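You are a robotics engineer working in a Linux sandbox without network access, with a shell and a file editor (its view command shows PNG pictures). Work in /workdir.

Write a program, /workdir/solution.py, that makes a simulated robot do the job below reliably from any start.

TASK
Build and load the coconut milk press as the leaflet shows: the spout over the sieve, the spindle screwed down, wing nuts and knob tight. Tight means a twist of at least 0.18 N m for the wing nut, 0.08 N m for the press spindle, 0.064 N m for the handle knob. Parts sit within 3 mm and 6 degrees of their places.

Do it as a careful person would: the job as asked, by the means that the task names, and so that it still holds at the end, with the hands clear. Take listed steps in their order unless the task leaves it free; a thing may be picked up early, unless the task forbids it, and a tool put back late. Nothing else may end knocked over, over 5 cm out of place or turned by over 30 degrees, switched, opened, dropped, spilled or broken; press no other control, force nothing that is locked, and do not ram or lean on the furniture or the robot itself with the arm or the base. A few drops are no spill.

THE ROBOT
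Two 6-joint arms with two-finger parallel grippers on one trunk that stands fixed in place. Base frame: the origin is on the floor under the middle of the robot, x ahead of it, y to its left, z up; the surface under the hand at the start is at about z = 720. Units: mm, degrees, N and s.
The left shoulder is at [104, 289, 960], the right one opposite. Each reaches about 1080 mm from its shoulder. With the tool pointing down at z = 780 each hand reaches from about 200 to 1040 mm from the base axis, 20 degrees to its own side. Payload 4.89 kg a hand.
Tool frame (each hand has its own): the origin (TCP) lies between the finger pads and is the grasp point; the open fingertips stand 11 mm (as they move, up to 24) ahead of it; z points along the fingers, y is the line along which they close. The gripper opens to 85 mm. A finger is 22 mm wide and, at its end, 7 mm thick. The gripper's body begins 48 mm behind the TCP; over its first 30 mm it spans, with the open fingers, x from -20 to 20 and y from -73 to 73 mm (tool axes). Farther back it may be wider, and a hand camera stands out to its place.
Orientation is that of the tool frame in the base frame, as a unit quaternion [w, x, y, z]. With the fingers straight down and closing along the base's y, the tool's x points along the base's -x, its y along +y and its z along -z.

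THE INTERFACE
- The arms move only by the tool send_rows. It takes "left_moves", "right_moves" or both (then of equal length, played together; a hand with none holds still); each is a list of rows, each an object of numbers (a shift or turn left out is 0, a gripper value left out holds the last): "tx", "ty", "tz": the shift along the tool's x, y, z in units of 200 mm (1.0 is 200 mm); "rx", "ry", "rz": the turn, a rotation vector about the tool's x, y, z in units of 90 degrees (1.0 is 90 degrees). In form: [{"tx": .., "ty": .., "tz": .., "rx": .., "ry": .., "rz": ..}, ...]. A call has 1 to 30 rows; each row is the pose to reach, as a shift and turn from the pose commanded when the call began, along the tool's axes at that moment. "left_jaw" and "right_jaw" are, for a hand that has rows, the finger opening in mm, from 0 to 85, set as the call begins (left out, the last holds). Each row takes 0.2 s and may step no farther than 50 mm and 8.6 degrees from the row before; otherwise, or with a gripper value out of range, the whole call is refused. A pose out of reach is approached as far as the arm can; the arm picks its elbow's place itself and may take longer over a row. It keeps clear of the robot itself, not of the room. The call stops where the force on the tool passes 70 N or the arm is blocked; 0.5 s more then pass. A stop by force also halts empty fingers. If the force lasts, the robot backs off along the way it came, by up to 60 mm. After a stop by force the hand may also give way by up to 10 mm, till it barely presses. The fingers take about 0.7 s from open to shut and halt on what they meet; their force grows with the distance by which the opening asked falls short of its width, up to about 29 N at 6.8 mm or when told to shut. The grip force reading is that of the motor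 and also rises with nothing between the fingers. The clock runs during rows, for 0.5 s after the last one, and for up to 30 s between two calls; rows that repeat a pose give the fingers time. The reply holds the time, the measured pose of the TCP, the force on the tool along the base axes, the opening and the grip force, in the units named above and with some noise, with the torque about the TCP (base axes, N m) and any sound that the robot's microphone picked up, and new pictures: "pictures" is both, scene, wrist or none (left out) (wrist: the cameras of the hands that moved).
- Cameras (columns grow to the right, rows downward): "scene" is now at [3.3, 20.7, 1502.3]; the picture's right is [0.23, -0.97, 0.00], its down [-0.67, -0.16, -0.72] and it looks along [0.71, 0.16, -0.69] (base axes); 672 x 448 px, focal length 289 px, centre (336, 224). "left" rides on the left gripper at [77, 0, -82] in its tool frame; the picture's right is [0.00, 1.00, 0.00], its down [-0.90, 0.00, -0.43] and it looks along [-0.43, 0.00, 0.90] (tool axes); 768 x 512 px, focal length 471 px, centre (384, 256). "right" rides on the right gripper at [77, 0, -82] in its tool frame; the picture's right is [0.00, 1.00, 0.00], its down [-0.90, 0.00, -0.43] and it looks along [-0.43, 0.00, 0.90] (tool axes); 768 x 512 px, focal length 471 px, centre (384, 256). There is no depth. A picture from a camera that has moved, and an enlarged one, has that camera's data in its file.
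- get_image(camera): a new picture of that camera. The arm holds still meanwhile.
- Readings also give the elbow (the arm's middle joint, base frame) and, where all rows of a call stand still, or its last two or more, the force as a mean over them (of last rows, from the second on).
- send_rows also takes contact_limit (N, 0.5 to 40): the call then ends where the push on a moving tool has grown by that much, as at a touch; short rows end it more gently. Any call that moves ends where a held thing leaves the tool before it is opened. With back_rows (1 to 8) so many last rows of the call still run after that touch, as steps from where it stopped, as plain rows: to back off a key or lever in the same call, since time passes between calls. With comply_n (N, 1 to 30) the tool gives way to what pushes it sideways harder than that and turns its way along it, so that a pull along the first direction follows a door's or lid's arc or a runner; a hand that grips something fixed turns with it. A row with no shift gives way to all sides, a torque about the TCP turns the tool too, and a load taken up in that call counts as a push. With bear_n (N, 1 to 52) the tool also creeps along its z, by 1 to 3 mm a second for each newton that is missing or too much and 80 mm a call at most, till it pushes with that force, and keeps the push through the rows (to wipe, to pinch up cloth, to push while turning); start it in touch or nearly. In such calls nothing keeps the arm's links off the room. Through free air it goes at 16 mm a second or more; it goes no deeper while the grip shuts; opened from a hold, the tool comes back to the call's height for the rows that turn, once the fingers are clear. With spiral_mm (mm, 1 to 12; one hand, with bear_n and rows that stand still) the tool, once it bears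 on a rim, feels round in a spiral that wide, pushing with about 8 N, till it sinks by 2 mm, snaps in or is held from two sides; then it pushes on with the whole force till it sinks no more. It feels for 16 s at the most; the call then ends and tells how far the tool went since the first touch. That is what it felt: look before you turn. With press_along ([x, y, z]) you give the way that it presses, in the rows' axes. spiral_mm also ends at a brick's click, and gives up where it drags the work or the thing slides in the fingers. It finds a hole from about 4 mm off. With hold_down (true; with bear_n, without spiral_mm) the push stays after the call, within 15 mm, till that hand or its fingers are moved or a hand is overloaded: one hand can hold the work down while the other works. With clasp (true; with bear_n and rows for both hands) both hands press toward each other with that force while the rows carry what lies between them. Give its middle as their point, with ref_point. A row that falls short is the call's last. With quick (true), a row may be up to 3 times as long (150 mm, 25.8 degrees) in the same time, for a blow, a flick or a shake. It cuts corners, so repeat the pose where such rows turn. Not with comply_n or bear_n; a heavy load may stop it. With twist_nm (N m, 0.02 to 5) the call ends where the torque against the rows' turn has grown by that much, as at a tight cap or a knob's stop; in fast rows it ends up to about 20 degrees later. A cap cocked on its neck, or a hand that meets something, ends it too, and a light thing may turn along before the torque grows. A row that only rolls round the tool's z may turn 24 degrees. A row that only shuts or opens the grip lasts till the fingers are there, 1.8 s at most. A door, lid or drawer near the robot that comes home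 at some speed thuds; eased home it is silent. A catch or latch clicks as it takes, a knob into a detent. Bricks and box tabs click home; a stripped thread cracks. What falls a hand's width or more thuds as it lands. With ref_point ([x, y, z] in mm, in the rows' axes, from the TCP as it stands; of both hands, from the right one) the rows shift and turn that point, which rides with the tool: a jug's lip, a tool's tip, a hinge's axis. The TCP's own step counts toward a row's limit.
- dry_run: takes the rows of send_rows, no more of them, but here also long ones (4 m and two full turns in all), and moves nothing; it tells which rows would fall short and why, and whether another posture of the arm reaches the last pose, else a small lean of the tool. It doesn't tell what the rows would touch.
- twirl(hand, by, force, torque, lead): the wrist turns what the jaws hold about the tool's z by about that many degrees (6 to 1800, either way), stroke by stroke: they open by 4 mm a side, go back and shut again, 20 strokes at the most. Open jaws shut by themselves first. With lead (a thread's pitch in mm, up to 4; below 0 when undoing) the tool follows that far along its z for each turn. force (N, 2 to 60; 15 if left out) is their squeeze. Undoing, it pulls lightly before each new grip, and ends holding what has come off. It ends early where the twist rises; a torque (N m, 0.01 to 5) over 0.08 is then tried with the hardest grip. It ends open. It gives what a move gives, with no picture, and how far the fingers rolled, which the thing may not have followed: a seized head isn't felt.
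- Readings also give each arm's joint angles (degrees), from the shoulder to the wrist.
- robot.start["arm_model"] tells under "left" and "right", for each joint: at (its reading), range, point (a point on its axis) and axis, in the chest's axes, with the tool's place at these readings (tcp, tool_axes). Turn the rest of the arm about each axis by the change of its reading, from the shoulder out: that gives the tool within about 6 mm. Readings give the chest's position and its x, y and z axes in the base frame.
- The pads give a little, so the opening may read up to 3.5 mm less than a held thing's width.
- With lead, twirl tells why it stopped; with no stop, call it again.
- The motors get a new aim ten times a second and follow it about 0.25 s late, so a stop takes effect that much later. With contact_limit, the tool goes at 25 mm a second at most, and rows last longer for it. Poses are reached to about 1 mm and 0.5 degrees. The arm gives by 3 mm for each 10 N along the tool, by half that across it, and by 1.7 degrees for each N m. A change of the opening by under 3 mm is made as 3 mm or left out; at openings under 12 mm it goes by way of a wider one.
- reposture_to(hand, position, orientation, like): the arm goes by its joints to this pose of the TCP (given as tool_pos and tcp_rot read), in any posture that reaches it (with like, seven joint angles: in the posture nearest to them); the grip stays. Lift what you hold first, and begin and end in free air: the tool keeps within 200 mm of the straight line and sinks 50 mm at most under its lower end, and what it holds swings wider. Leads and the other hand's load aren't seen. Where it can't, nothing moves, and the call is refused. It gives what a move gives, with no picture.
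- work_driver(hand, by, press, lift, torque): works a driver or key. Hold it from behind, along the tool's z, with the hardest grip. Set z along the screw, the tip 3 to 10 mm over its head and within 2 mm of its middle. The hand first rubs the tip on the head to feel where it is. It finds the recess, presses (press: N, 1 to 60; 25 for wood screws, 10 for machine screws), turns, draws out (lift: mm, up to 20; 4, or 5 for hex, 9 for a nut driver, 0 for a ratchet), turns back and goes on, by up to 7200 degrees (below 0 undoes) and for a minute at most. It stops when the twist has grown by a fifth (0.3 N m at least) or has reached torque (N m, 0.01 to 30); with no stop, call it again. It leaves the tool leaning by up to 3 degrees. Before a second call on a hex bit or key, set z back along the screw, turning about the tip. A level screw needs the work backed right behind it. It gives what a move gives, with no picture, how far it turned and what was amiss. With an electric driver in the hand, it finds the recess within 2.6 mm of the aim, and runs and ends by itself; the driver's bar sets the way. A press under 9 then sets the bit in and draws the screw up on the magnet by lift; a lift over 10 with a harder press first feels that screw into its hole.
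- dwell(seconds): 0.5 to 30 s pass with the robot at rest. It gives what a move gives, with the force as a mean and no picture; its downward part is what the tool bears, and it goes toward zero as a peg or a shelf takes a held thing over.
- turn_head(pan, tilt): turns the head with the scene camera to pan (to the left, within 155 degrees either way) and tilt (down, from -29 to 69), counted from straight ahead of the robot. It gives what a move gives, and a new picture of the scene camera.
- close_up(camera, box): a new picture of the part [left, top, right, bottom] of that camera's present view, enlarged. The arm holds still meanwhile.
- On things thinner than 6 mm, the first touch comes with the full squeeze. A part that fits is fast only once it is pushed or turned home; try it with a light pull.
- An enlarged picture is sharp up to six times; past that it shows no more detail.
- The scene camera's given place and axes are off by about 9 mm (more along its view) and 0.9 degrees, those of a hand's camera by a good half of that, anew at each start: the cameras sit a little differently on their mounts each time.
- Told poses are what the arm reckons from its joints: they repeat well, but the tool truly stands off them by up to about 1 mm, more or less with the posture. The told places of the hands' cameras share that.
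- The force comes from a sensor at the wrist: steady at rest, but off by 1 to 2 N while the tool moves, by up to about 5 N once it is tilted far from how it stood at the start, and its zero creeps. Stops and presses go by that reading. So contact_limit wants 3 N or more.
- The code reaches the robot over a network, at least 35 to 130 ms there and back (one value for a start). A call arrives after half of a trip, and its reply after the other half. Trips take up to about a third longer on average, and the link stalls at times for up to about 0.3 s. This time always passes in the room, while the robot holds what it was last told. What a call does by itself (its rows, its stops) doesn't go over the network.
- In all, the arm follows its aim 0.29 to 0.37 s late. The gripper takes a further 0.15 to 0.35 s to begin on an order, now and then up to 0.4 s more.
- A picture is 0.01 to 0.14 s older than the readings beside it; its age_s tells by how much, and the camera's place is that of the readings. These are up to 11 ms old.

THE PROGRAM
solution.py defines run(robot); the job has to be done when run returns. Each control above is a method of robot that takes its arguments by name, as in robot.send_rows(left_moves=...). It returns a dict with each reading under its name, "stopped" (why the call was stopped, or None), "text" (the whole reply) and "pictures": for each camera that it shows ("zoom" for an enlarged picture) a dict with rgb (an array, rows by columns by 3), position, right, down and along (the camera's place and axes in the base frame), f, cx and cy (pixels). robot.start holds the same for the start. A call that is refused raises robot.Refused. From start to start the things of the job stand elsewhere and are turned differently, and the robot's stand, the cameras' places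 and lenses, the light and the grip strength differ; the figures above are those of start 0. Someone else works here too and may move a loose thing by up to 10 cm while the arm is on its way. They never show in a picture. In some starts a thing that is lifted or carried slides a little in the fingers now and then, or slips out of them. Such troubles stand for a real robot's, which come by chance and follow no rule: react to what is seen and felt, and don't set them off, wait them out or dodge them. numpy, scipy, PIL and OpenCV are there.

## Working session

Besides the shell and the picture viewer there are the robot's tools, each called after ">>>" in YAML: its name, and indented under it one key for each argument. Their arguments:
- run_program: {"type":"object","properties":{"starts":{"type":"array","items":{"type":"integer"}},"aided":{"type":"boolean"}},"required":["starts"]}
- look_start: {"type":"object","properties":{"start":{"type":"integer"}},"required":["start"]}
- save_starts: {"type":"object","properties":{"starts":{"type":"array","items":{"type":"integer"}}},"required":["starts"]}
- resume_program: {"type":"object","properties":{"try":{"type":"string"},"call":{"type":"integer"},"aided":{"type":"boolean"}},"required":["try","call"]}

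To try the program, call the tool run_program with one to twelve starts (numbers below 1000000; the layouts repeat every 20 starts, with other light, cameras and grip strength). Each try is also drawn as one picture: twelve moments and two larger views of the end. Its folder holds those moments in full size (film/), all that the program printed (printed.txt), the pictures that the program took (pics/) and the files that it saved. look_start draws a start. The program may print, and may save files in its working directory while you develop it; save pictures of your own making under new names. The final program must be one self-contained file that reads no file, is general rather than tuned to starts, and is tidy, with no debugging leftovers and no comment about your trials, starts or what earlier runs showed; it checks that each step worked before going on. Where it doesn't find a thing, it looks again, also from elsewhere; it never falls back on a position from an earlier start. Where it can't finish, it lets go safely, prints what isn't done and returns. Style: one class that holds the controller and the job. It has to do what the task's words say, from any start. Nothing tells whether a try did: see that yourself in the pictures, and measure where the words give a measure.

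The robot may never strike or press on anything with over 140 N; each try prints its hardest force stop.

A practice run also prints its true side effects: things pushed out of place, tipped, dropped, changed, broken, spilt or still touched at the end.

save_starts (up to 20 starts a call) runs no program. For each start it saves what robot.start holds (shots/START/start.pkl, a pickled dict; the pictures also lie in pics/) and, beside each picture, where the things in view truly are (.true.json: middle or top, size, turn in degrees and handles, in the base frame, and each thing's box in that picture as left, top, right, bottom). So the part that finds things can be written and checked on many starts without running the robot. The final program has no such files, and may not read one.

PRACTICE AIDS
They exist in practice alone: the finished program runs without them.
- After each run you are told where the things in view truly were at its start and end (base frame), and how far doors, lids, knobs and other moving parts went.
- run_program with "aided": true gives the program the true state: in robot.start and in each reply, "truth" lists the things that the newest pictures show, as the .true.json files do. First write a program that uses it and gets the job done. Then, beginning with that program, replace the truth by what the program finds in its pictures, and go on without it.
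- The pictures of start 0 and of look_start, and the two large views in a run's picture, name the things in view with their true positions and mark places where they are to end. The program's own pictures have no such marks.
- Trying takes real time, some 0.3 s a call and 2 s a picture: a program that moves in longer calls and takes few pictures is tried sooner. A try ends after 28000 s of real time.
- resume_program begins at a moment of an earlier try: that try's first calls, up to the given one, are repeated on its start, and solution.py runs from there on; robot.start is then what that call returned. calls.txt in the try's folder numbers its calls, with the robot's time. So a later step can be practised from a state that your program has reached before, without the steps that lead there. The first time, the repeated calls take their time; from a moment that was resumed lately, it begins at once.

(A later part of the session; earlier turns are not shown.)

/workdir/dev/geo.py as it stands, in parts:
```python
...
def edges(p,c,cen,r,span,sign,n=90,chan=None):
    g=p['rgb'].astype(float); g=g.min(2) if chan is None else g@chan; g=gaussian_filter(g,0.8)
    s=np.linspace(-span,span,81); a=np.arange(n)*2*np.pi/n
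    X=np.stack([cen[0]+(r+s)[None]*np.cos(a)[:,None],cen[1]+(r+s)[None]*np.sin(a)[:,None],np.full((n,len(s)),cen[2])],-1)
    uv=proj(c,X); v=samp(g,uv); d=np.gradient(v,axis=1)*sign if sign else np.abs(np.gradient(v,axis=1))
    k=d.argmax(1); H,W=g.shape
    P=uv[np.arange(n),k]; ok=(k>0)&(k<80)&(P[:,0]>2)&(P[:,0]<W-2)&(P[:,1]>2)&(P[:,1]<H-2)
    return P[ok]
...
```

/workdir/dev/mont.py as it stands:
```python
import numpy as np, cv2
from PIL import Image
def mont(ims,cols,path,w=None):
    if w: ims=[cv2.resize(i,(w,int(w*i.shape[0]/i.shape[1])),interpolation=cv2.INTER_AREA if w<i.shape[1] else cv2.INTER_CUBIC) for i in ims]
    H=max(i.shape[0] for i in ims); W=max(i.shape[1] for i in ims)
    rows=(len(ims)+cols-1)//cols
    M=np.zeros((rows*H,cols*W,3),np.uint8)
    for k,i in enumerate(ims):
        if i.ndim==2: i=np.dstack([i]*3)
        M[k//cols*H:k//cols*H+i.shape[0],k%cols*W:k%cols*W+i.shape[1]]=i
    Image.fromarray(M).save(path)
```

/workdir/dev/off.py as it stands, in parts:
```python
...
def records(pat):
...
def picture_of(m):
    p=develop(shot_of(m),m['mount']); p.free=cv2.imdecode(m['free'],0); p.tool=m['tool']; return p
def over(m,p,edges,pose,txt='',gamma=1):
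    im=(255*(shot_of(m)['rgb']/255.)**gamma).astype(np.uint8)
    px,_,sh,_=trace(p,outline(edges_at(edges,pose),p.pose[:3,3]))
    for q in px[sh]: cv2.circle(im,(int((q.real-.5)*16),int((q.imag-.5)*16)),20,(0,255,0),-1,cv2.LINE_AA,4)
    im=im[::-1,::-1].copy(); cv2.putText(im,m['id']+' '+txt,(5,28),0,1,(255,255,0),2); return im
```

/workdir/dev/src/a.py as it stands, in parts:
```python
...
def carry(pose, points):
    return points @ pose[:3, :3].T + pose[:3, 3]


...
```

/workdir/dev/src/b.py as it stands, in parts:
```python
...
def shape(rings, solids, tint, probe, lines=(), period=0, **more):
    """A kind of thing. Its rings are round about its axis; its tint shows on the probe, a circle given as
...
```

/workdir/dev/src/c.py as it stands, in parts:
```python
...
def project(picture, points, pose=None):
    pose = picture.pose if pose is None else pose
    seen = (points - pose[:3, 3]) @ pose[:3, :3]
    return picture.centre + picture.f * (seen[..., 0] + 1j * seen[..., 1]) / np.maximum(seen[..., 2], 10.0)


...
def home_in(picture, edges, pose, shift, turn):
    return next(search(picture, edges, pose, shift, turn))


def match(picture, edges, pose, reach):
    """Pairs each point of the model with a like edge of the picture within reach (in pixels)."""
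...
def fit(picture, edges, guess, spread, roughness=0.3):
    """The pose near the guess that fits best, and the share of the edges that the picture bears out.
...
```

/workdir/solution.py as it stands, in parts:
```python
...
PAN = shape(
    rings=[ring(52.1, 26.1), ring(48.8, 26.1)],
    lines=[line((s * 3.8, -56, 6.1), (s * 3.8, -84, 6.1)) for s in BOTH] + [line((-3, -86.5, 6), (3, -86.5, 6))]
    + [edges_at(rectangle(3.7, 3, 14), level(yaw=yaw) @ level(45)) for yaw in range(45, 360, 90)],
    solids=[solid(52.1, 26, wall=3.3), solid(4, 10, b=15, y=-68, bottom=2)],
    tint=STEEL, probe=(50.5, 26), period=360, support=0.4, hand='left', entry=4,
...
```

```bash
cd /workdir; cat dev/src/d.py; cat dev/wrap.py
```

```text
# ------------------------------------------------------------------------------------------ kinematics

ROLL_LIMIT = 166.0
LEANS = (0, -6, 6, -12, 12, -18, 18, -24, 24, -30, 30, -36, 36, -42)


def describe_arm(name, start):
    """The measures of an arm and the state that is kept for it."""
    model = start['arm_model'][name]
    points, axes = np.array(model['point']), np.array(model['axis'])
    span = sum(norm(np.cross(points[b] - points[a], axes[1])) for a, b in ((1, 3), (3, 4)))
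    return Record(name=name, base=points[0] + start['chest position'], span=span,
                  side=(points[5] - points[0]) @ axes[1], link=abs((points[6] - points[5]) @ axes[5]),
                  hand=abs((model['tcp'] - points[5]) @ axes[6]), camera=camera_of(start['pictures'][name]),
                  home=frame((560, 560 * SIDES[name], 1080), (0, 180, 0)), mount=np.eye(4), held=None, parked=False)


def wrist(arm, position, axis):
    """For a tool at this position and along this axis: the direction of the last link, and by how much
    the arm could still stretch."""
    centre = position - arm.hand * axis - arm.base
    bearing = np.arctan2(centre[1], centre[0]) - np.arcsin(arm.side / np.hypot(*centre[:2]))
    hinge = np.array([-np.sin(bearing), np.cos(bearing), 0])
    link = unit(np.cross(axis, hinge))
    return link, arm.span - norm(np.cross(centre - arm.link * link, hinge))


def posture(arm, pose):
    """The angle of the last joint at a tool pose, and by how much the arm could still stretch."""
    link, slack = wrist(arm, pose[:3, 3], pose[:3, 2])
    return np.degrees(np.arctan2(link @ pose[:3, 1], -link @ pose[:3, 0])), slack


def tool_pose(arm, position, axis, roll):
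    link, _ = wrist(arm, position, axis)
    pose = frame(position)
    pose[:3, :3] = np.c_[-link, np.cross(link, axis), axis]
    return pose @ level(yaw=roll)


def path(arm, start, goal, step):
    """Poses along the straight line to the goal, near enough for rows, with the last joint in its range."""
    rolls = posture(arm, start)[0], posture(arm, goal)[0]
    count = int(norm(goal[:3, 3] - start[:3, 3]) / step) + 1
    while True:
        shares = np.linspace(0, 1, count + 1)
        mixed = start + shares[:, None, None] * (goal - start)
        poses = [tool_pose(arm, pose[:3, 3], unit(pose[:3, 2]), roll)
                 for pose, roll in zip(mixed, np.interp(shares, (0, 1), rolls))]
        turn = max(norm(turn_of(inv(one) @ other)) for one, other in zip(poses, poses[1:]))
        if turn < 8.3:
            return poses[1:]
        count = max(count + 1, int(count * turn / 8.3))


def outward_of(arm, pose):
    return unit((pose[:3, 3] - arm.base) * (1, 1, 0))


def viewpoint(arm, target, distance, roll, aside=0.0):
    """The least leaning tool pose from which the target shows above the fingers in the camera's picture."""
    seen_at = arm.eye[:3, 3] + distance * unit(arm.eye[:3, :3] @ (aside, -0.15, 1))
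    for lean in range(0, 45, 3):
        axis = outward_of(arm, target) * sine(lean) - UP * sine(90 - lean)
        pose = tool_pose(arm, target[:3, 3] - distance * axis, axis, roll)
        pose[:3, 3] = target[:3, 3] - pose[:3, :3] @ seen_at
        if posture(arm, pose)[1] > 25:
            break
    return pose


def strain(arm, pose, way, solids, fall=0.0):
    """How awkward a tool pose is for a grip; endless where it is blocked or can't be reached from above."""
    roll, slack = posture(arm, pose)
    if abs(roll) > ROLL_LIMIT or min(slack, posture(arm, raised(pose, max(975 - pose[2, 3], 45)))[1]) < 4:
        return np.inf
    points = carry(pose, way.points)
    rise = needed_rise(points, solids, 2.5, 1.5)
    if rise > fall:
        return np.inf
    return abs(roll) / 20 + sum(6 for margin in (6, 12) if needed_rise(points, solids, margin, 1.5) > rise + 2)


def plan_carry(arm, part, way, pose, places, solids):
    """The easiest way to take a part from its pose to one of the places: the tool's pose in the part's
    frame and the index of the place. None if there is no way."""
    known = {}

    def strain_at(tool, fall):
        key = (tool.round(2) + 0.0).tobytes()
        if key not in known:
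            known[key] = strain(arm, tool, way, solids, fall)
        return known[key]

    least, best = np.inf, None
    for lean, stance in itertools.product(LEANS, way.stances):
        hold = stance @ holding(way, lean)
        cost = max(-lean, 1.7 * lean) + (0 if part is PAN else apart(stance, np.eye(4)) / 5)
        cost += strain_at(pose @ hold, 0.0) if cost < least else 0
        for index, place in enumerate(places):
            if cost >= least:
                break
            total = cost + strain_at(place @ hold, part.fall)
            if total < least:
                least, best = total, (hold, index)
    return best


def plan_turning(arms, part, place, solids):
    """The arm that turns a threaded part best, the frame whose z it turns about, the tool's pose in that
    frame, and the first and last heading of a stroke. An arm that is short of reach slants that axis a
    little, or leans the tool and makes shorter strokes. None if there is no way."""
    way = part.grip
    for (slant, lean), arm in itertools.product(((0, 0), (3, 0), (0, 18), (6, 0), (0, 26), (9, 0), (0, 34)), arms):
        pivot = level(z=way.tips + 4)
        axis = (level(*place[:3, 3]) @ raised(pivot, 26 * sine(slant))
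                @ frame(turn=slant * np.cross(outward_of(arm, place), UP)) @ inv(pivot))
        hold = holding(way, lean)
        yaws = posture(arm, axis @ holding(way, 0))[0] + np.arange(160, -161, -5)
        free = [strain(arm, axis @ level(yaw=yaw) @ hold, way, solids) < np.inf for yaw in yaws]
        runs = [[yaw for yaw, _ in run] for good, run in itertools.groupby(zip(yaws, free), lambda one: one[1]) if good]
        run = max(runs, key=len, default=[0])
        if run[0] - run[-1] >= (185 if part is NUT else 100):
            return Record(arm=arm, axis=axis, hold=hold, first=run[0], last=run[-1], upright=lean == 0)
    return None




# ======== development logging ========
import time as _time, os as _os, traceback as _tb, pickle as _pk
_LOG = open('log.txt', 'w')
_S = Record(n=0, t=0.0, truth={}, depth=0, B=None)
_NM = {'catch beaker': BEAKER, 'milk sieve': SIEVE, 'drip pan': PAN, 'strainer dish': DISH, 'press cylinder': CYLINDER, 'coconut bundle': BUNDLE, 'wooden plunger': PLUNGER, 'cross beam': BEAM, 'turning handle': HANDLE, 'wing nut': NUT, 'press spindle': SPINDLE, 'handle knob': KNOB, 'press stand': STAND}
def _name(part):
    return next((n for n, p in _NM.items() if p.rings is part.rings), '?')
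def _log(*a):
    _LOG.write('%4d %6.1f ' % (_S.n, _S.t) + ' ' * _S.depth + ' '.join(str(x) for x in a) + '\n'); _LOG.flush()
def _p(P):
    return 'None' if P is None else '(%.1f %.1f %.1f y%.1f t%.1f)' % (*P[:3, 3], yaw_of(P), tilt_of(P))
def _v(v, n=1):
    return '[' + ' '.join('%.*f' % (n, x) for x in v) + ']'
class _Spy:
    def __init__(self, robot):
        self.r, self.start = robot, robot.start
    def __getattr__(self, name):
        def call(**k):
            try:
                r = getattr(self.r, name)(**k)
            except self.r.Refused as e:
                _log('REFUSED', name, e); raise
            _S.n += 1; _S.t = r.get('t', _S.t)
            if r.get('truth'):
                _S.truth = r['truth']
            if name == 'send_rows':
                h = 'left' if 'left_moves' in k else 'right'
                o = {a: b for a, b in k.items() if 'moves' not in a}
                snd = [l for l in r['text'].split('\n') if 'sound' in l.lower() or 'hear' in l.lower()]
                _log('>', h[0], len(k[h + '_moves']), o or '', _v(r[h + '_tool_pos']), 'j7=%.0f' % r[h + '_joint angles'][-1], 'w=%.1f' % r[h + '_gripper_width'], 'F' + _v(r[h + '_contact_force']), 'T' + _v(r[h + '_wrist_torque'], 2), ('STOP ' + str(r['stopped'])[11:75]) if r['stopped'] else '', *snd)
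            else:
                _log('>', name, k.get('camera', ''))
            return r
        return call if name != 'Refused' else self.r.Refused
def _overlay(picture, edges, pose, tag):
    im = np.ascontiguousarray(picture.rgb[..., ::-1].astype(np.uint8))
    px, _, sh, _ = trace(picture, outline(edges_at(edges, pose), picture.pose[:3, 3]))
    for q in px[sh]:
        cv2.circle(im, (int((q.real - .5) * 16), int((q.imag - .5) * 16)), 20, (0, 255, 0), -1, cv2.LINE_AA, 4)
    _os.makedirs('ov', exist_ok=True)
    cv2.imwrite('ov/%04d_%s.jpg' % (_S.n, tag), im, [cv2.IMWRITE_JPEG_QUALITY, 80])
def _true(part, pose):
    c = [t for t in _S.truth if t['name'] == _name(part)]
    if not c or pose is None:
        return ''
    t = min(c, key=lambda t: norm(np.array(t['centre'][:2]) - pose[:2, 3]))
    P = level(*t['centre'][:2], t['foot_top_z'][0], t['yaw']) @ level(0, {'drip pan': 17, 'press stand': 40}.get(t['name'], 0))
    return 'TRUE ' + _p(P) + ' tilt %s' % t.get('tilt')
_fit0, _measure0 = fit, measure
def fit(*a):
    r = _fit0(*a); _S.last = r; _S.edges = a[1]
    return r
def measure(picture, part, expected, *a, **k):
    r = _measure0(picture, part, expected, *a, **k)
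    _log('measure', _name(part), 'exp', _p(expected), 'got', _p(r), 'sup %.2f' % _S.last[1], _true(part, expected))
    _overlay(picture, part.edges, _S.last[0] if r is None else r, _name(part).split()[-1])
    with open('measures.pkl', 'ab') as f:
        _pk.dump(dict(n=_S.n, mount=inv(picture.told) @ picture.pose, free=cv2.imencode('.png', picture.free)[1], name=_name(part), edges=part.edges, expected=expected, a=a, k=k, got=r, truth=[t for t in _S.truth if t['name'] == _name(part)], tool=picture.tool), f)
    return r
def _wrap(name):
    f0 = getattr(PressBuilder, name)
    def f(self, *a, **k):
        _S.B = self
        c0 = _time.process_time()
        _log(name.upper(), *[x.name for x in a if hasattr(x, 'name')], *[_name(x.part) for x in a if hasattr(x, 'part') and not hasattr(x, 'name')])
        _S.depth += 1
        try:
            r = f0(self, *a, **k)
        except RuntimeError as e:
            _log('!!', name, e); raise
        finally:
            _S.depth -= 1
        if name in ('follow_stand', 'calibrate_camera'):
            _log('stand', r, _p(self.stand), 'sup %.2f' % _S.last[1], _true(STAND, self.stand))
        if name == 'follow_stand':
            _overlay(a[0], _S.edges, self.stand, 'stand')
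        if name == 'calibrate_camera':
            _log('mount', _v(a[0].mount[:3, 3], 2), _v(turn_of(a[0].mount), 2))
        if name == 'survey':
            _log('loose', *['%s %s' % (_name(t.part).split()[-1], _p(t.pose)) for t in self.loose if t.part.hand == a[0].name], 'tray', _p(self.trays[a[0].name]))
        if name == 'measure_held' and a[0].held:
            _log('held', _v(a[0].held.pose[:3, 3]), _v(turn_of(a[0].held.pose)))
        return r
    setattr(PressBuilder, name, f)
for _n in _WRAPPED if '_WRAPPED' in globals() else ('find_trays find_stand follow_stand calibrate_camera survey inspect measure_held pick_up set_down fetch put_in feel_in screw_down check do clear_hands park set_upright nudge take_off reseat drag_stand').split():
    if hasattr(PressBuilder, _n):
        _wrap(_n)
_run0 = run
def run(robot):
    try:
        _run0(_Spy(robot))
    except Exception:
        _log(_tb.format_exc()); raise
    finally:
        _log('END cpu %.0f' % _time.process_time())
```

```bash
cd /workdir; sed -n 1,290p dev/src/e.py
```

```text
# ------------------------------------------------------------------------------------------- the robot

class PressBuilder:
    """Drives the arms and cameras, keeps track of the things on the table, and does the job.
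    A setback that calls for a new attempt is raised as a RuntimeError."""

    def __init__(self, robot):
        self.robot, self.readings = robot, robot.start
        self.arms = {name: describe_arm(name, robot.start) for name in SIDES}
        for arm in self.arms.values():
            arm.aim = self.tool(arm)
            arm.eye = inv(arm.aim) @ arm.camera.told
        self.stand = None
        self.holder = None
        self.trays = {}
        self.loose = []     # things that lie about, with poses in the base frame
        self.built = {}     # things on the stand by their step's name, with poses in the stand's frame
        self.done = []

    # ---- readings and moves

    def reading(self, arm, name):
        return np.array(self.readings[f'{arm.name}_{name}'])

    def tool(self, arm):
        turn = Rotation.from_quat(np.roll(self.reading(arm, 'tcp_rot'), -1)).as_rotvec(degrees=True)
        return frame(self.reading(arm, 'tool_pos'), turn)

    def send(self, arm, poses, jaw=None, **options):
        """Takes the tool through the poses, one a row, and tells whether it got to the last."""
        arm.parked = False
        for first in range(0, len(poses), 30):
            some, rows, before = poses[first:first + 30], [], np.zeros(3)
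            for pose in some:
                change = inv(arm.aim) @ pose
                turn = turn_of(change)
                before = turn - 360 * unit(turn) if norm(turn - before) > 180 else turn
                values = np.r_[change[:3, 3] / 200, before / 90].round(7).tolist()
                rows.append(dict(zip(('tx', 'ty', 'tz', 'rx', 'ry', 'rz'), values)))
            jaws = {f'{arm.name}_jaw': float(jaw)} if jaw is not None and first == 0 else {}
            self.readings = self.robot.send_rows(**{f'{arm.name}_moves': rows}, **jaws, **options)
            stopped = self.readings['stopped']
            arm.aim = self.tool(arm) if stopped else some[-1]
            if arm.held and self.reading(arm, 'gripper_width') < arm.held.width - 2:
                arm.held = None
                raise RuntimeError('it slipped out of the fingers')
            if stopped:
                return False
        return True

    def move(self, arm, *goals, step=45, jaw=None):
        """Goes through free air from goal to goal in straight lines."""
        poses = [self.tool(arm)]
        for goal in goals:
            poses += path(arm, poses[-1], goal, step) + [goal]
        arm.aim = poses[0]
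        if not self.send(arm, poses[1:], jaw):
            raise RuntimeError(f'the {arm.name} arm was stopped: {self.readings["stopped"]}')

    def travel(self, arm, goal, jaw=None):
        """Goes to the goal, no higher than it takes to pass over everything."""
        if not self.other(arm).parked and goal is not arm.home:
            self.park(self.other(arm))
        start, solids = self.tool(arm), self.obstacles()
        body = hand_points(max(self.reading(arm, 'gripper_width'), jaw or 0))
        if arm.held:
            body = np.vstack([body, carry(arm.held.pose, arm.held.part.hull)])
        rises = [(pose[2, 3], needed_rise(carry(pose, body), solids, 12, 12))
                 for pose in [start] + path(arm, start, goal, 15)]
        height = max((z + rise for z, rise in rises if rise), default=0.0)
        corners = [raised(end, height - end[2, 3]) for end in (start, goal) if end[2, 3] < height]
        self.move(arm, *corners, goal, jaw=jaw)

    def other(self, arm):
        return next(one for one in self.arms.values() if one is not arm)

    def park(self, arm):
        self.travel(arm, arm.home, 85)
        arm.parked = True

    def lower(self, arm, goal, gently):
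        """Goes down to the goal, slowly over the last stretch, and stops at a touch."""
        arm.aim = self.tool(arm)
        near = raised(goal, min(gently, arm.aim[2, 3] - goal[2, 3]))
        self.send(arm, path(arm, arm.aim, near, 5) + path(arm, near, goal, 1.5) + [goal], contact_limit=4)

    def ease_down(self, arm, goal, gently, depth):
        """Lowers the tool to the goal and up to depth beyond. After a touch it goes on from where it has
        given way to, as long as that gains ground. Gives the height that is left."""
        self.lower(arm, raised(goal, -depth), gently)
        left, before = self.tool(arm)[2, 3] - goal[2, 3], np.inf
        while 1.5 < left < before - 0.5:
            self.lower(arm, raised(self.tool(arm), -left - depth), gently)
            left, before = self.tool(arm)[2, 3] - goal[2, 3], left
        return left

    def lift(self, arm, height):
        """Goes straight up; where something is caught, the hand stops and opens."""
        arm.aim = self.tool(arm)
        if not self.send(arm, path(arm, arm.aim, raised(arm.aim, height), 5), contact_limit=9):
            if arm.held:
                self.let_go(arm)
            raise RuntimeError('the hand caught on something')

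    def set_jaws(self, arm, opening):
        self.send(arm, [arm.aim], opening)
        return float(self.reading(arm, 'gripper_width'))

    def let_go(self, arm):
        held, arm.held = arm.held, None
        self.set_jaws(arm, held.way.open)

    # ---- what stands where

    def press_solids(self, without=None):
        return np.vstack([STAND.solids] + [solids_at(thing.part.solids, thing.pose)
                                           for thing in self.built.values() if thing is not without])

    def back_of_work(self):
        """The far end of the stand and the trays, behind which the leaflet leans."""
        outlines = [carry(self.stand, lattice((-115, 115), (-140, 60), [0]))]
        outlines += [carry(tray, TRAY.edges[:, :3]) for tray in self.trays.values()]
        return np.vstack(outlines)[:, 0].max()

    def obstacles(self, without=None):
        solids = [solids_at(solid(0, 0, 2000, 2000), level(z=TABLE - 5))]
        solids += [solids_at(TRAY.solids, tray) for tray in self.trays.values()]
        solids += [solids_at(thing.part.solids, thing.pose) for thing in self.loose if thing is not without]
        if self.holder is not None:
            solids.append(solids_at(HOLDER, self.holder))
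        if self.stand is not None:
            solids.append(solids_at(self.press_solids(without), self.stand))
            solids.append(solids_at(solid(0, 270, 100, 220), level(self.back_of_work() + 145, self.stand[1, 3], TABLE)))
        return np.vstack(solids)

    def floor_at(self, pose):
        """The height of the surface under a pose."""
        heights = [TABLE]
        heights += [TABLE + TRAY_FLOOR for tray in self.trays.values()
                    if outside(pose[:3, 3], solids_at(TRAY.solids, tray)) < 0]
        if self.stand is not None:
            boards = solids_at(STAND.solids[:2], self.stand)
            heights += list(boards[outside(pose[:3, 3], boards) < 0, 8])
        return max(heights)

    def place_of(self, step):
        """Where a step's part has to end, centred on the part that takes it."""
        place = step.place.copy()
        if step.base:
            base = self.built[step.base].pose
            place[:2, 3] = base[:2, 3]
            if step.part is HANDLE:
                place = place @ level(yaw=wrap(yaw_of(base), SPINDLE.period))
        return self.stand @ place

    def seat_of(self, step):
        """Where a step's part is let go: at its place, or at the start of its thread."""
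        screw = step.part.thread
        return raised(self.place_of(step), screw.turns * screw.pitch if screw else 0.0)

    # ---- looking

    def look(self, arm, part=None, pose=None):
        """A picture of the hand's camera; enlarged to a part at its pose, if one is given."""
        if part is None:
            shot = self.robot.get_image(camera=arm.name)['pictures'][arm.name]
        else:
            pixels = project(arm.camera, carry(pose, part.hull), self.tool(arm) @ arm.eye @ arm.mount)
            rows, columns = arm.camera.free.shape
            half = np.clip(max(np.ptp(pixels.real) * rows / columns, np.ptp(pixels.imag)) / 2 + 35, rows / 9, rows / 2)
            half = np.array([half * columns / rows, half])
            middle = [(axis.min() + axis.max()) / 2 for axis in (pixels.real, pixels.imag)]
            middle = np.clip(middle, half, (columns, rows) - half)
            box = np.r_[middle - half, middle + half].round(1).clip(0).tolist()
            shot = self.robot.close_up(camera=arm.name, box=box)['pictures']['zoom']
        picture = develop(shot, arm.mount)
        picture.tool = picture.told @ inv(arm.eye)
        for side in BOTH:
            finger = finger_points(float(self.reading(arm, 'gripper_width')), side)
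            blank_out(picture, carry(picture.tool, finger[finger[:, 2] > -15]))
            blank_out(picture, carry(picture.tool, finger[abs(finger[:, 2] + 30) < 20]))
        if arm.held and part is None:
            blank_out(picture, carry(picture.tool @ arm.held.pose, arm.held.part.hull * 1.1))
        return picture

    def find_trays(self):
        """Finds the two teal trays roughly with the scene camera."""
        xs, ys = np.arange(350, 1150, 10), np.arange(-750, 750, 10)
        spots = lattice(xs, ys, [TABLE])
        for pan, tilt in ((0, 45), (15, 38), (-15, 52)):
            self.readings = self.robot.turn_head(pan=pan, tilt=tilt)
            picture = develop(self.readings['pictures']['scene'])
            colours, inside = sample(picture.rgb, project(picture, spots))
            teal = (has_tint(colours, TEAL) & inside).reshape(len(xs), len(ys))
            share = cv2.blur(teal.astype(np.float32), (29, 29), borderType=cv2.BORDER_CONSTANT).ravel()
            first = share.argmax()
            second = (share * (abs(spots[:, 1] - spots[first, 1]) > 400)).argmax()
            if share[second] > 0.2:
                right, left = sorted((first, second), key=lambda index: spots[index, 1])
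                self.trays = {'left': level(*spots[left]), 'right': level(*spots[right])}
                return
        raise RuntimeError('the trays are not to be seen')

    def find_stand(self, arm):
        """Looks for the stand between the trays, with whatever is built on it."""
        middle = level(*np.mean([tray[:3, 3] for tray in self.trays.values()], axis=0))
        for shift, roll in ((30, 0), (30, 120), (130, -60), (-70, 60)):
            self.travel(arm, viewpoint(arm, middle @ level(shift, 0, 60), 420, roll))
            picture = self.look(arm)
            for pose in detect(picture, STAND, middle, 220, lambda pose: TABLE):
                self.stand = pose
                if self.follow_stand(picture, (12, 12, 12)):
                    return
        raise RuntimeError('the stand is not to be seen')

    def follow_stand(self, picture, shift=(6, 6, 0), without=None):
        """Renews the stand's pose from a picture, and tells whether it is there."""
        edges = np.vstack([STAND.edges] + [edges_at(thing.part.edges, thing.pose)
                                           for thing in self.built.values() if thing is not without])
        edges = in_sight(edges, self.press_solids(), (inv(self.stand) @ picture.pose)[:3, 3])
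        edges = edges[trace(picture, edges_at(edges, self.stand))[2]]
        if len(edges) < 40:
            return False
        level_stand = level(*self.stand[:2, 3], TABLE, yaw_of(self.stand))
        rough = home_in(picture, edges, level_stand, shift, (0, 0, 2))
        fits = [fit(picture, edges, guess, (1, 1, 0.3, 0, 0, 0.2)) for guess in (level_stand, rough)]
        pose, support = fits[int(fits[1][1] > fits[0][1] + 0.08)]
        if support > 0.35:
            self.stand = pose
        return support > 0.35

    def calibrate_camera(self, arm):
        """Finds how the hand's camera sits on its mount, from pictures of the empty stand."""
        for rolls in ((-100, -100, -10, 80, 80), (120, 120, 30, -60, -60)):
            pictures, poses = [], []
            for roll, distance, aside in zip(rolls, (380, 380, 290, 380, 380), (-0.38, 0.38, 0, 0.38, -0.38)):
                self.travel(arm, viewpoint(arm, self.stand @ level(0, -20, 90), distance, roll, aside))
                pictures.append(self.look(arm))
                rough = home_in(pictures[-1], STAND.edges, self.stand, (24, 24, 18), (0, 0, 3))
                poses.append(fit(pictures[-1], STAND.edges, rough, (5, 5, 5, 1, 1, 2))[0])
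            pose, mount, support = calibrate(pictures, STAND.edges, poses)
            if support > 0.55:
                self.stand, arm.mount = pose, mount
                return
            self.find_stand(arm)
        raise RuntimeError(f'the {arm.name} camera does not agree with the arm')

    def survey(self, arm, middle, roll=0):
        """Looks at the table round a spot, and renews the places of the tray and of this hand's parts."""
        self.travel(arm, viewpoint(arm, middle, 410, roll), 85)
        picture, tray = self.look(arm), self.trays[arm.name]
        if apart(middle, tray) < 50:
            self.trays[arm.name] = self.measure_tray(picture, tray)
        wanted = [step.part for step in STEPS if step.part.hand == arm.name and step.name not in self.built]
        for part in {id(part): part for part in wanted}.values():
            found = []
            for pose in detect(picture, part, level(*middle[:2, 3], TABLE + 2), 290, self.floor_at):
                if pose[0, 3] < self.back_of_work() + 20 and all(apart(pose, other) > 15 for other in found):
                    found.append(pose)
            if found:
                self.loose = [thing for thing in self.loose if thing.part is not part]
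                self.loose += [Record(part=part, pose=pose) for pose in found[:sum(one is part for one in wanted)]]
            if found and part is SPINDLE:
                self.holder = found[0]

    @staticmethod
    def measure_tray(picture, tray):
        fits = [fit(picture, TRAY.edges, guess, (3, 3, 0, 0, 0, 1))
                for guess in (tray, home_in(picture, TRAY.edges, tray, (80, 80, 0), (0, 0, 90)))]
        pose, support = max(fits, key=lambda one: one[1])
        return pose if support > 0.4 else tray

    def find(self, part):
        """A loose part of this kind. Looks on its tray first, then all over the table."""
        arm = self.arms[part.hand]
        tray, side = self.trays[arm.name], SIDES[arm.name]
        front = level(-200) @ self.stand
        for middle, roll in ((tray, 0), (tray, 140), (self.stand, -60 * side), (self.stand, 120 * side), (front, 0),
                             (level(0, 200 * side) @ tray, 0), (self.trays[self.other(arm).name], 0)):
            self.survey(arm, middle, roll)
            things = [thing for thing in self.loose if thing.part is part]
            if things:
                return things[0]
        raise RuntimeError('it is not to be seen')

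    def inspect(self, arm, step, turn):
        """Measures a part on the stand from where the hand is; its heading may be off by turn."""
        thing = self.built[step.name]
        if not self.follow_stand(self.look(arm), without=thing):
            self.find_stand(arm)
```

```bash
cd /workdir; sed -n 290,540p dev/src/e.py
```

```text
            self.find_stand(arm)
        expected = self.stand @ thing.pose
        picture = self.look(arm, thing.part, expected)
        edges = in_sight(thing.part.edges, solids_at(self.press_solids(thing), inv(thing.pose)),
                         (inv(expected) @ picture.pose)[:3, 3])
        pose = measure(picture, Record(**{**vars(thing.part), 'edges': edges}), expected, (8, 8, 8), (0, 0, turn), lenience=2)
        if pose is None:
            del self.built[step.name]
            raise RuntimeError('it is not to be seen on the stand')
        thing.pose = inv(self.stand) @ pose
        return pose

    def measure_held(self, arm):
        """Renews the pose of the held part in the fingers, where it may have slid."""
        held = arm.held
        picture = self.look(arm, held.part, self.tool(arm) @ held.pose)
        pose = measure(picture, held.part, picture.tool @ held.pose, (12, 0, 12), (0, 16, 0), picture.tool, 1.8)
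        if pose is not None:
            held.pose = inv(picture.tool) @ pose

    # ---- handling

    def pick_up(self, thing, way, places):
        """Takes a loose thing so that it can go to one of the places. Gives the arm and the index of
        that place, or None where no grip is free."""
        part = thing.part
        own = self.arms[part.hand]
        for _ in range(3):
            for arm in (own, self.other(own)):
                plan = plan_carry(arm, part, way, thing.pose, places, self.obstacles(thing))
                if plan:
                    break
            else:
                return None
            hold, index = plan
            self.travel(arm, raised(thing.pose @ hold, part.height - way.tips + 35), way.open)
            seen = measure(self.look(arm, part, thing.pose), part, thing.pose, (8, 8, 4), (0, 0, part.period / 2))
            if seen is None:
                self.forget(thing)
                raise RuntimeError('it is no longer where it was seen')
            change, thing.pose = inv(thing.pose) @ seen, seen
            if norm(change[:3, 3]) < 4 and norm(turn_of(change)) < 6:
                break
        goal = thing.pose @ hold
        self.move(arm, raised(goal, part.height - way.tips + 6))
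        self.lower(arm, goal, 3)
        self.forget(thing)
        tool = self.tool(arm)
        if tool[2, 3] > goal[2, 3] + 2.5:
            raise RuntimeError('the fingers met something on the way down')
        width = self.set_jaws(arm, way.squeeze)
        if abs(width - way.width) > 2.5:
            self.set_jaws(arm, way.open)
            raise RuntimeError('the fingers did not close on it')
        arm.held = Record(part=part, way=way, pose=inv(tool) @ thing.pose, width=width, source=thing.pose)
        self.lift(arm, 28)
        return arm, index

    def forget(self, thing):
        self.loose = [other for other in self.loose if other is not thing]

    def free_spots(self, part, near, without=None):
        """Poses on the part's tray where it and the fingers have room, the nearest first."""
        tray, solids = self.trays[part.hand], self.obstacles(without)
        spots = carry(tray, lattice(ticks(110, 10), ticks(120, 10), [TRAY_FLOOR]))
        poses = [level(*spot, yaw_of(near)) for spot in sorted(spots, key=lambda spot: norm(spot - near[:3, 3]))]
        room = np.vstack([part.hull[::2], [(0, 0, 0)], carry(holding(part.grip, 0), part.grip.points)])
        return list(itertools.islice((pose for pose in poses if not needed_rise(carry(pose, room), solids, 8, 0)), 8))

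    def set_down(self, arm, spot):
        """Puts the held part down at a free spot."""
        held = arm.held
        self.travel(arm, raised(spot @ inv(held.pose), 30))
        self.measure_held(arm)
        self.move(arm, raised(spot @ inv(held.pose), 28))
        self.lower(arm, raised(spot @ inv(held.pose), -2), 8)
        self.let_go(arm)
        self.loose.append(Record(part=held.part, pose=spot))
        self.lift(arm, held.part.height - held.way.tips + 15)

    def fetch(self, step):
        """Takes a step's part, after shifting it where it lies too close to something. Gives the arm
        and the turn of the part on its seat."""
        part = step.part
        thing = self.find(part)
        turns = [level(yaw=yaw) for yaw in range(0, 360, SPINDLE.period if part is HANDLE else part.period or 15)]
        if part is NUT:
            turns = [level(yaw=yaw) for yaw in range(0, 360, 15)]
        places = [self.seat_of(step) @ turn for turn in turns]
        taken = self.pick_up(thing, part.grip, places)
        if not taken and part.high_grip:
            spots = self.free_spots(part, thing.pose, thing)
            shifted = self.pick_up(thing, part.high_grip, spots)
            if shifted:
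                self.set_down(shifted[0], spots[shifted[1]])
                taken = self.pick_up(self.loose[-1], part.grip, places)
        if not taken:
            self.forget(thing)
            raise RuntimeError('no hand can get at it')
        return taken[0], turns[taken[1]]

    def put_in(self, arm, step, turn):
        """Brings the held part onto its seat and lets go."""
        held, part = arm.held, step.part
        for _ in range(3):
            self.travel(arm, raised(self.seat_of(step) @ turn @ inv(held.pose), part.entry + 25))
            self.measure_held(arm)
            if not self.follow_stand(self.look(arm)):
                self.find_stand(arm)
                continue
            goal = self.seat_of(step) @ turn @ inv(held.pose)
            fall = needed_rise(carry(goal, held.way.points), self.obstacles(), 2.5, 1.5)
            if fall > part.fall + 2 or posture(arm, goal)[1] < 2 or abs(posture(arm, goal)[0]) > ROLL_LIMIT + 6:
                raise RuntimeError('it lies badly in the fingers')
            self.move(arm, raised(goal, max(part.entry, fall) + 5))
            left = self.ease_down(arm, raised(goal, fall), part.entry + 5, 0 if fall else 2)
            if left < 2 or part is BEAM and left < part.entry - 8:
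                self.let_go(arm)
                self.built[step.name] = Record(part=part, pose=inv(self.stand) @ self.seat_of(step) @ turn)
                self.lift(arm, max(part.height - held.way.tips, 10) + 35)
                return
            self.lift(arm, part.entry + 5)
        raise RuntimeError('it does not go into its place')

    def twist(self, arm, axis):
        """The torque about the vertical through a pose that acts on the hand."""
        lever = (self.tool(arm)[:3, 3] - axis[:3, 3]) / 1000
        return (self.reading(arm, 'wrist_torque') + np.cross(lever, self.reading(arm, 'contact_force')))[2]

    def screw_down(self, step):
        """Runs a part down its thread, stroke by stroke, and tightens it by the twist that is felt."""
        thing, part, screw, way = self.built[step.name], step.part, step.part.thread, step.part.grip

        def planned(arms):
            place = self.stand @ level(*thing.pose[:2, 3], step.place[2, 3])
            plan = plan_turning(arms, part, place, self.obstacles(thing))
            if plan is None:
                raise RuntimeError('no hand can turn it')
            return plan

        arm = planned([self.arms['right'], self.arms['left']]).arm
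        self.travel(arm, viewpoint(arm, raised(self.stand @ thing.pose, part.height), 170, 0), way.open)
        yaw = yaw_of(self.inspect(arm, step, part.period / 2))
        plan = planned([arm])

        def stance(heading, height):
            return plan.axis @ level(z=height, yaw=heading) @ plan.hold

        def swing(start, end, heights, rate, **options):
            count = int(abs(end - start) / (rate if plan.upright else min(rate, 8))) + 1
            steps = zip(np.linspace(start, end, count + 1), np.linspace(*heights, count + 1))
            return self.send(arm, [stance(*one) for one in steps][1:], **options)

        heading, turned, snug = None, 0.0, False
        while turned < 360 * (screw.turns + 3):
            start = plan.first - (plan.first - yaw) % 180 if part is NUT else plan.first
            end = max(plan.last, start - 45) if snug else plan.last
            feed = 0.0 if snug else screw.pitch * (start - end) / 360 + 0.3
            if heading is None:
                self.travel(arm, raised(stance(start, feed), 42), way.open)
                self.lower(arm, stance(start, feed), 3)
                if self.tool(arm)[2, 3] > stance(start, feed)[2, 3] + 2:
                    raise RuntimeError('the fingers met something on the way down')
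            else:
                self.send(arm, [stance(heading, 0.3)])
                swing(heading, start, (0.3, feed + 0.3), 23.5)
            idle = self.twist(arm, plan.axis)
            if abs(self.set_jaws(arm, way.squeeze) - way.width) > 3:
                self.set_jaws(arm, way.open)
                raise RuntimeError('the fingers did not close on it')
            if snug:
                for heading in np.arange(start - 3, end - 1, -3):
                    self.send(arm, [stance(heading, 0.3)])
                    if self.twist(arm, plan.axis) - idle > screw.twist:
                        self.set_jaws(arm, way.open)
                        self.lift(arm, 42)
                        return arm
                snug = False
            else:
                near_end = turned + start - end > 360 * screw.turns - 150
                snug = not swing(start, end, (feed + 0.3, 0.3), 8 if near_end else 23.5, twist_nm=screw.snug)
            heading = start - (start + 10 - yaw_of(self.tool(arm))) % 360 + 10
            turned, yaw = turned + start - heading, yaw - (start - heading)
            self.set_jaws(arm, way.open)
        raise RuntimeError('it does not get tight')

    # ---- the job

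    def check(self, arm, step, place, turn):
        """Looks whether a part sits at a place."""
        self.built[step.name].pose[2, 3] = (inv(self.stand) @ place(step))[2, 3]
        pose = self.inspect(arm, step, turn)
        off = inv(place(step)) @ pose
        askew = abs(wrap(yaw_of(off), step.part.period)) if step.part is PAN else 0.0
        if norm(off[:3, 3]) > 2.6 or max(tilt_of(off), askew) > 4.5:
            raise RuntimeError(f'it sits {norm(off[:3, 3]):.1f} mm and {max(tilt_of(off), askew):.0f} degrees off')

    def do(self, step):
        if step.name not in self.built:
            arm, turn = self.fetch(step)
            self.put_in(arm, step, turn)
            self.check(arm, step, self.seat_of, 8 if step.part.period else 0)
        if step.part.thread:
            arm = self.screw_down(step)
            self.travel(arm, viewpoint(arm, raised(self.place_of(step), step.part.height), 170, 0))
            self.check(arm, step, self.place_of, step.part.period / 2)

    def clear_hands(self):
        """Puts down what the hands hold and takes them up and away from the work."""
        for arm in self.arms.values():
            if arm.held:
                self.set_down(arm, arm.held.source)
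            if not arm.parked:
                self.lift(arm, 40)

    def prepare(self):
        for arm in self.arms.values():
            self.park(arm)
        self.find_trays()
        self.find_stand(self.arms['right'])
        for name in ('right', 'left'):
            self.calibrate_camera(self.arms[name])
            self.survey(self.arms[name], self.trays[name])

    def run(self):
        try:
            self.prepare()
            for step in STEPS:
                for attempts_left in range(4, -1, -1):
                    try:
                        self.do(step)
                        break
                    except RuntimeError as setback:
                        print(f'{step.name}: {setback}')
                        if not attempts_left:
                            raise
                        self.clear_hands()
                self.done.append(step.name)
        except RuntimeError as setback:
            print(f'Gave up: {setback}')
            self.clear_hands()
        for arm in self.arms.values():
            self.park(arm)
        missing = [step.name for step in STEPS if step.name not in self.done]
        print('Not done: ' + ', '.join(missing) if missing else 'The press is built and loaded.')


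def run(robot):
    PressBuilder(robot).run()
```

```bash
cd /workdir/dev; ls; cat off.py; cat t_dims.py; cat t_spout.py; cat t_meas.py; cat ed.py; cat ../lg.sh; cat om.py
```

```text
ba1.pkl
ba1.py
ba2.py
ba3.pkl
ba3.py
base.py
cal.pkl
data.py
ed.py
geo.py
h.py
h2.py
kin.py
lay.py
m3.py
mont.py
off.py
old
om.py
p1.py
p2.py
p3.py
pm.py
reach.py
src
t_cal.py
t_col.py
t_cons.py
t_det.py
t_dev.py
t_dims.py
t_map.py
t_meas.py
t_pan.py
t_plan.py
t_prof.py
t_spout.py
t_teal.py
t_top.py
t_tray.py
t_view.py
vis.py
wrap.py
import time,pickle,sys,glob,json
exec(''.join(open(f'/workdir/dev/src/{k}.py').read() for k in 'abcde'))
from mont import mont
NM={'catch beaker':BEAKER,'milk sieve':SIEVE,'drip pan':PAN,'strainer dish':DISH,'press cylinder':CYLINDER,'coconut bundle':BUNDLE,'wooden plunger':PLUNGER,'cross beam':BEAM,'turning handle':HANDLE,'wing nut':NUT,'press spindle':SPINDLE,'handle knob':KNOB,'press stand':STAND}
def loadpic(f):
    j=dict(json.load(open(f[:-4]+'.json'))); j['rgb']=cv2.imread(f)[...,::-1].copy(); return j
def records(pat):
    for run in sorted(glob.glob(f'/workdir/runs/{pat}*')):
        try: f=open(run+'/measures.pkl','rb')
        except OSError: continue
        while True:
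            try: m=pickle.load(f)
            except EOFError: break
            m['run']=run; m['id']=run.split('/')[-1].replace('_start','/')+':%d'%m['n']
            if m['edges'].shape[1]==9: m['edges']=np.c_[m['edges'],np.zeros(len(m['edges']))]
            m['true']=None
            if m['truth']:
                t=min(m['truth'],key=lambda t:norm(np.array(t['centre'][:2])-m['expected'][:2,3]))
                m['true']=level(*t['centre'][:2],t['foot_top_z'][0],t['yaw'])@level(0,17 if t['name']=='drip pan' else 0); m['tilt']=t.get('tilt',0)
            m.setdefault('kind','held' if len(m['a'])>2 else 'stand' if m['a'][0][2]==8 else 'hover')
            yield m
_IDX={}
def picfile(run,n):
    if run not in _IDX:
        ns=[int(l.split()[0]) for l in open(run+'/log.txt') if any('> '+k in l for k in ('get_image','close_up','turn_head'))]
        fs=sorted((f for f in glob.glob(run+'/pics/*.png') if '/000_' not in f),key=lambda f:int(f.split('/')[-1].split('_')[0]))
        _IDX[run]=dict(zip(ns,fs))
        if len(ns)!=len(fs): print('count',run,len(ns),len(fs))
    return _IDX[run][n]
def shot_of(m): return loadpic(picfile(m['run'],m['n']))
def picture_of(m):
    p=develop(shot_of(m),m['mount']); p.free=cv2.imdecode(m['free'],0); p.tool=m['tool']; return p
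def over(m,p,edges,pose,txt='',gamma=1):
    im=(255*(shot_of(m)['rgb']/255.)**gamma).astype(np.uint8)
    px,_,sh,_=trace(p,outline(edges_at(edges,pose),p.pose[:3,3]))
    for q in px[sh]: cv2.circle(im,(int((q.real-.5)*16),int((q.imag-.5)*16)),20,(0,255,0),-1,cv2.LINE_AA,4)
    im=im[::-1,::-1].copy(); cv2.putText(im,m['id']+' '+txt,(5,28),0,1,(255,255,0),2); return im
# joint fit of shape dimensions over close-ups; each picture has its own x,y,yaw at the true height
from off import *
def dims(name,build,x0,pats,kinds=('hover','held','stand'),maxn=14,zfix=None):
    R=[]
    for m in (m for pat in pats for m in records(pat)):
        if m['name']==name and m['true'] is not None and m['tilt']<=1 and m['kind'] in kinds and abs(m['true'][2,3]-m['expected'][2,3])<1.6:
            R.append(m)
    R=R[::max(1,len(R)//maxn)]; S=[]
    x=np.array(x0,float); per=NM[name].period
    for m in R:
        p=picture_of(m); g=m['expected'].copy()
        if m['kind']=='stand': g[2,3]=m['true'][2,3]
        g=home_in(p,build(x),g,(4,4,0),(0,0,per/2 if m['kind']!='held' and per<360 else 0)); S.append([m,p,fit(p,build(x),g,(2,2,0,0,0,2 if per else 0),.6)[0]])
    for it in range(6):
        tol=(.8,.6,.5,.4,.3,.3)[it]; J=[];r=[]
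        for k,(m,p,P) in enumerate(S):
            P=S[k][2]=fit(p,build(x),P,(2,2,0,0,0,2 if per else 0),tol)[0]
            eye=(inv(P)@p.pose)[:3,3]; E=outline(build(x),eye); ppm=pixels_per_mm(p,P[:3,3])
            pr=match(p,E,P,tol*ppm); idx=cKDTree(E[:,:3]).query(pr.points)[1]
            def res(x,d):
                q=Record(**vars(pr)); q.points=outline(build(x),eye)[idx,:3]; return misfit(q,P@level(d[0],d[1],0,d[2]))/ppm
            r0=res(x,(0,0,0)); j=np.zeros((len(r0),len(x)+3*len(S)))
            for i in range(len(x)): j[:,i]=(res(x+1e-4*np.eye(len(x))[i],(0,0,0))-r0)/1e-4
            for i in range(3): j[:,len(x)+3*k+i]=(res(x,1e-4*np.eye(3)[i])-r0)/1e-4
            w=1/np.sqrt(1+(r0/.15)**2); J.append(j*w[:,None]); r.append(r0*w)
        J=np.vstack(J); r=np.concatenate(r); d=-np.linalg.solve(J.T@J+.3*np.eye(J.shape[1]),J.T@r); x=x+d[:len(x)]
    out=[]
    for m,p,P in S:
        Q,s=fit(p,build(x),P,(2,2,2,1,1,2 if per else 0)); out.append('%s %.2f dz%.1f'%(m['kind'][:2],s,Q[2,3]-P[2,3]))
    print(name,x.round(2).tolist()); print('  ',*out,sep=' | ')
    return x,S
def L(a,b,n,f=UP,beside=0.):
    a,b=np.array(a,float),np.array(b,float); sh=(np.arange(n)[:,None]+.5)/n
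    return np.c_[a+sh*(b-a),np.tile(np.r_[unit(b-a),f,beside],(n,1))]
def RG(r,z,n,shows='top',x=0):
    e=ring(n/4+.01,z,shows=shows); e[:,:2]*=r/(n/4+.01); e[:,0]+=x; return e
if __name__=='__main__':
    def nut(x): return np.vstack([RG(x[0],x[1],34),RG(x[2],x[1],20)]+[L((s*a,t*x[3],b),(s*c,t*x[3],d),6) for s in BOTH for t in BOTH for a,b,c,d in ((6.5,x[4],10.5,x[5]),(11.5,x[6],17,x[7]))])
    x,S=dims('wing nut',nut,[8.55,9.6,4.2,1.85,11,19,20.4,20.4],['027'])
    mont([over(m,p,nut(x),P,'',.6) for m,p,P in S[::2][:6]],3,'/workdir/v/a.png',640)
from off import *
R=[]
for m in records('02[67]'):
    if m['name']=='drip pan' and m['true'] is not None and m['tilt']==0:
        p=picture_of(m); base=np.vstack([PAN.rings,PAN.edges[-100:]])
        g=home_in(p,base,m['true'],(3,3,0),(0,0,2)); P,s=fit(p,base,g,(2,2,1,0,0,1)); R.append((m,p,P)); print(m['id'],m['kind'],round(s,2))
best=[]
for r in (4.5,4.75,5,5.25,5.5):
  for z0 in (7,8,9,10,11):
    for z1 in (5,6,7,8,9,10):
        E=rod((0,-58,z0),(0,-84,z1),r); best.append((np.mean([match(p,E,P,2).support for m,p,P in R]),r,z0,z1))
best.sort(reverse=True); print(np.round(best[:6],2))
_,r,z0,z1=best[0]
mont([over(m,p,np.vstack([PAN.rings,rod((0,-58,z0),(0,-84,z1),r),PAN.edges[-100:]]),P) for m,p,P in R[:6]],3,'/workdir/v/a.png',640)
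from off import *
R={};bad=[]
for m in (m for pat in sys.argv[1].split(',') for m in records(pat)):
    if m['true'] is None: continue
    if len(sys.argv)>2 and not any(k in m['name']+m['kind'] for k in sys.argv[2:]): continue
    part=NM[m['name']]; p=picture_of(m)
    if m['kind']=='stand' and part is not PAN: part=Record(**{**vars(part),'edges':m['edges']})
    t0=time.time(); P,s=measure(p,part,m['expected'],*m['a'][:3]); dt=time.time()-t0
    d=P[:3,3]-m['true'][:3,3]; e=m['expected'][:3,3]-m['true'][:3,3]
    dy=wrap(yaw_of(P)-yaw_of(m['true']),part.period) if part.period else 0
    ok=norm(d[:2])<2.3 and abs(d[2])<2.3 and abs(dy)<3.5 and abs(tilt_of(P)-m['tilt'])<3
    R.setdefault((m['name'].split()[-1],m['kind']),[]).append((s,ok,dt))
    if not ok or norm(e)>3.2:
        print('OK ' if ok else 'BAD',m['id'],m['name'],m['kind'],'sup %.2f'%s,'err',d.round(1),'yaw %.0f tilt %.0f/%d'%(dy,tilt_of(P),m['tilt']),'exp err',e.round(1),flush=True)
        if not ok and len(bad)<9: bad.append(over(m,p,part.edges,P,'%.2f'%s,.6))
print('; '.join('%s %s n%d min %.2f t%.1f'%(*k,len(v),min([x[0] for x in v if x[1]] or [0]),np.mean([x[2] for x in v])) for k,v in sorted(R.items())))
if bad: mont(bad,3,'/workdir/v/a.png',560)
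def sub(f,a,b):
    f='/workdir/dev/'+(f if '.' in f else f'src/{f}.py')
    s=open(f).read(); assert s.count(a)==1,(f,s.count(a),a); open(f,'w').write(s.replace(a,b))
# lg.sh RUN FROM TO [width]  (call numbers)
awk -v a=$2 -v b=$3 '$1>=a && $1<=b' $(ls -d /workdir/runs/$1* | tail -1)/log.txt | grep -v '> get_image\|> close_up\|FOLLOW_STAND\|MEASURE_HELD\|INSPECT\|!! do\|!! fetch' | sed -e "s/{'\(left\|right\)_jaw': \([0-9.]*\)}/jaw\2/; s/{'contact_limit': \([0-9.]*\)}/cl\1/; s/(\(left\|right\) hand): the force on the tool changed by.*/touch/; s/ t0.0)/)/g; s/ tilt 0$//; s/  */ /g" | cut -c1-${4:-170}
import sys,glob,cv2
from mont import mont
run=sorted(glob.glob(f'/workdir/runs/{sys.argv[1]}*'))[-1]
cols=int(sys.argv[2]); w=int(sys.argv[3]); ims=[]
fs=sorted(glob.glob(run+'/ov/*.jpg'))
for a in sys.argv[4:]:
    for f in fs:
        b=f.split('/')[-1][:-4]
        if (a.isdigit() and int(b[:4])==int(a)) or (not a.isdigit() and a in b):
            im=cv2.imread(f)[::-1,::-1,::-1].copy(); cv2.putText(im,b,(5,28),0,1,(255,255,0),2); ims.append(im)
mont(ims,cols,'/workdir/v/a.png',w=w)
```

```bash
cd /workdir/dev; cat > t_spout.py <<'E'
from off import *
R=[]
for m in records('02[67]'):
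    if m['name']=='drip pan' and m['true'] is not None and m['tilt']==0:
        p=picture_of(m); base=np.vstack([PAN.rings,PAN.edges[-100:]])
        g=home_in(p,base,m['true'],(3,3,0),(0,0,2)); P,s=fit(p,base,g,(2,2,1,0,0,1)); R.append((m,p,P)); print(m['id'],m['kind'],round(s,2))
best=[]
for r in (4,4.5,5,5.5,6):
  for z0 in range(6,17):
    for z1 in range(z0-5,z0+2):
        E=rod((0,-58,z0),(0,-84,z1),r); best.append((np.mean([match(p,E,P,1.5).support for m,p,P in R]),r,z0,z1))
best.sort(reverse=True); print(np.round(best[:6],2))
_,r,z0,z1=best[0]
ims=[]
for m,p,P in R[:6]:
    im=over(m,p,np.vstack([rod((0,-58,z0),(0,-84,z1),r)]),P); c=project(p,carry(P,np.array([[0,-68,8.]])))[0]
    H,W=im.shape[:2]; x,y=int(np.clip(W-c.real,130,W-130)),int(np.clip(H-c.imag,100,H-100)); ims.append(im[y-100:y+100,x-130:x+130].copy())
mont(ims,3,'/workdir/v/a.png',520)
E
python3 t_spout.py
```

```text
026/23:64 hover 0.68
026/23:77 stand 0.61
027/23:68 hover 0.68
027/23:74 held 0.36
027/23:81 stand 0.62
027/33:68 hover 0.68
027/33:74 held 0.6
027/33:81 stand 0.59
[[ 0.64  5.   12.   11.  ]
 [ 0.6   5.   12.   12.  ]
 [ 0.58  5.   11.   12.  ]
 [ 0.53  5.   13.   11.  ]
 [ 0.5   4.5  13.   13.  ]
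 [ 0.47  4.5  13.   12.  ]]
```

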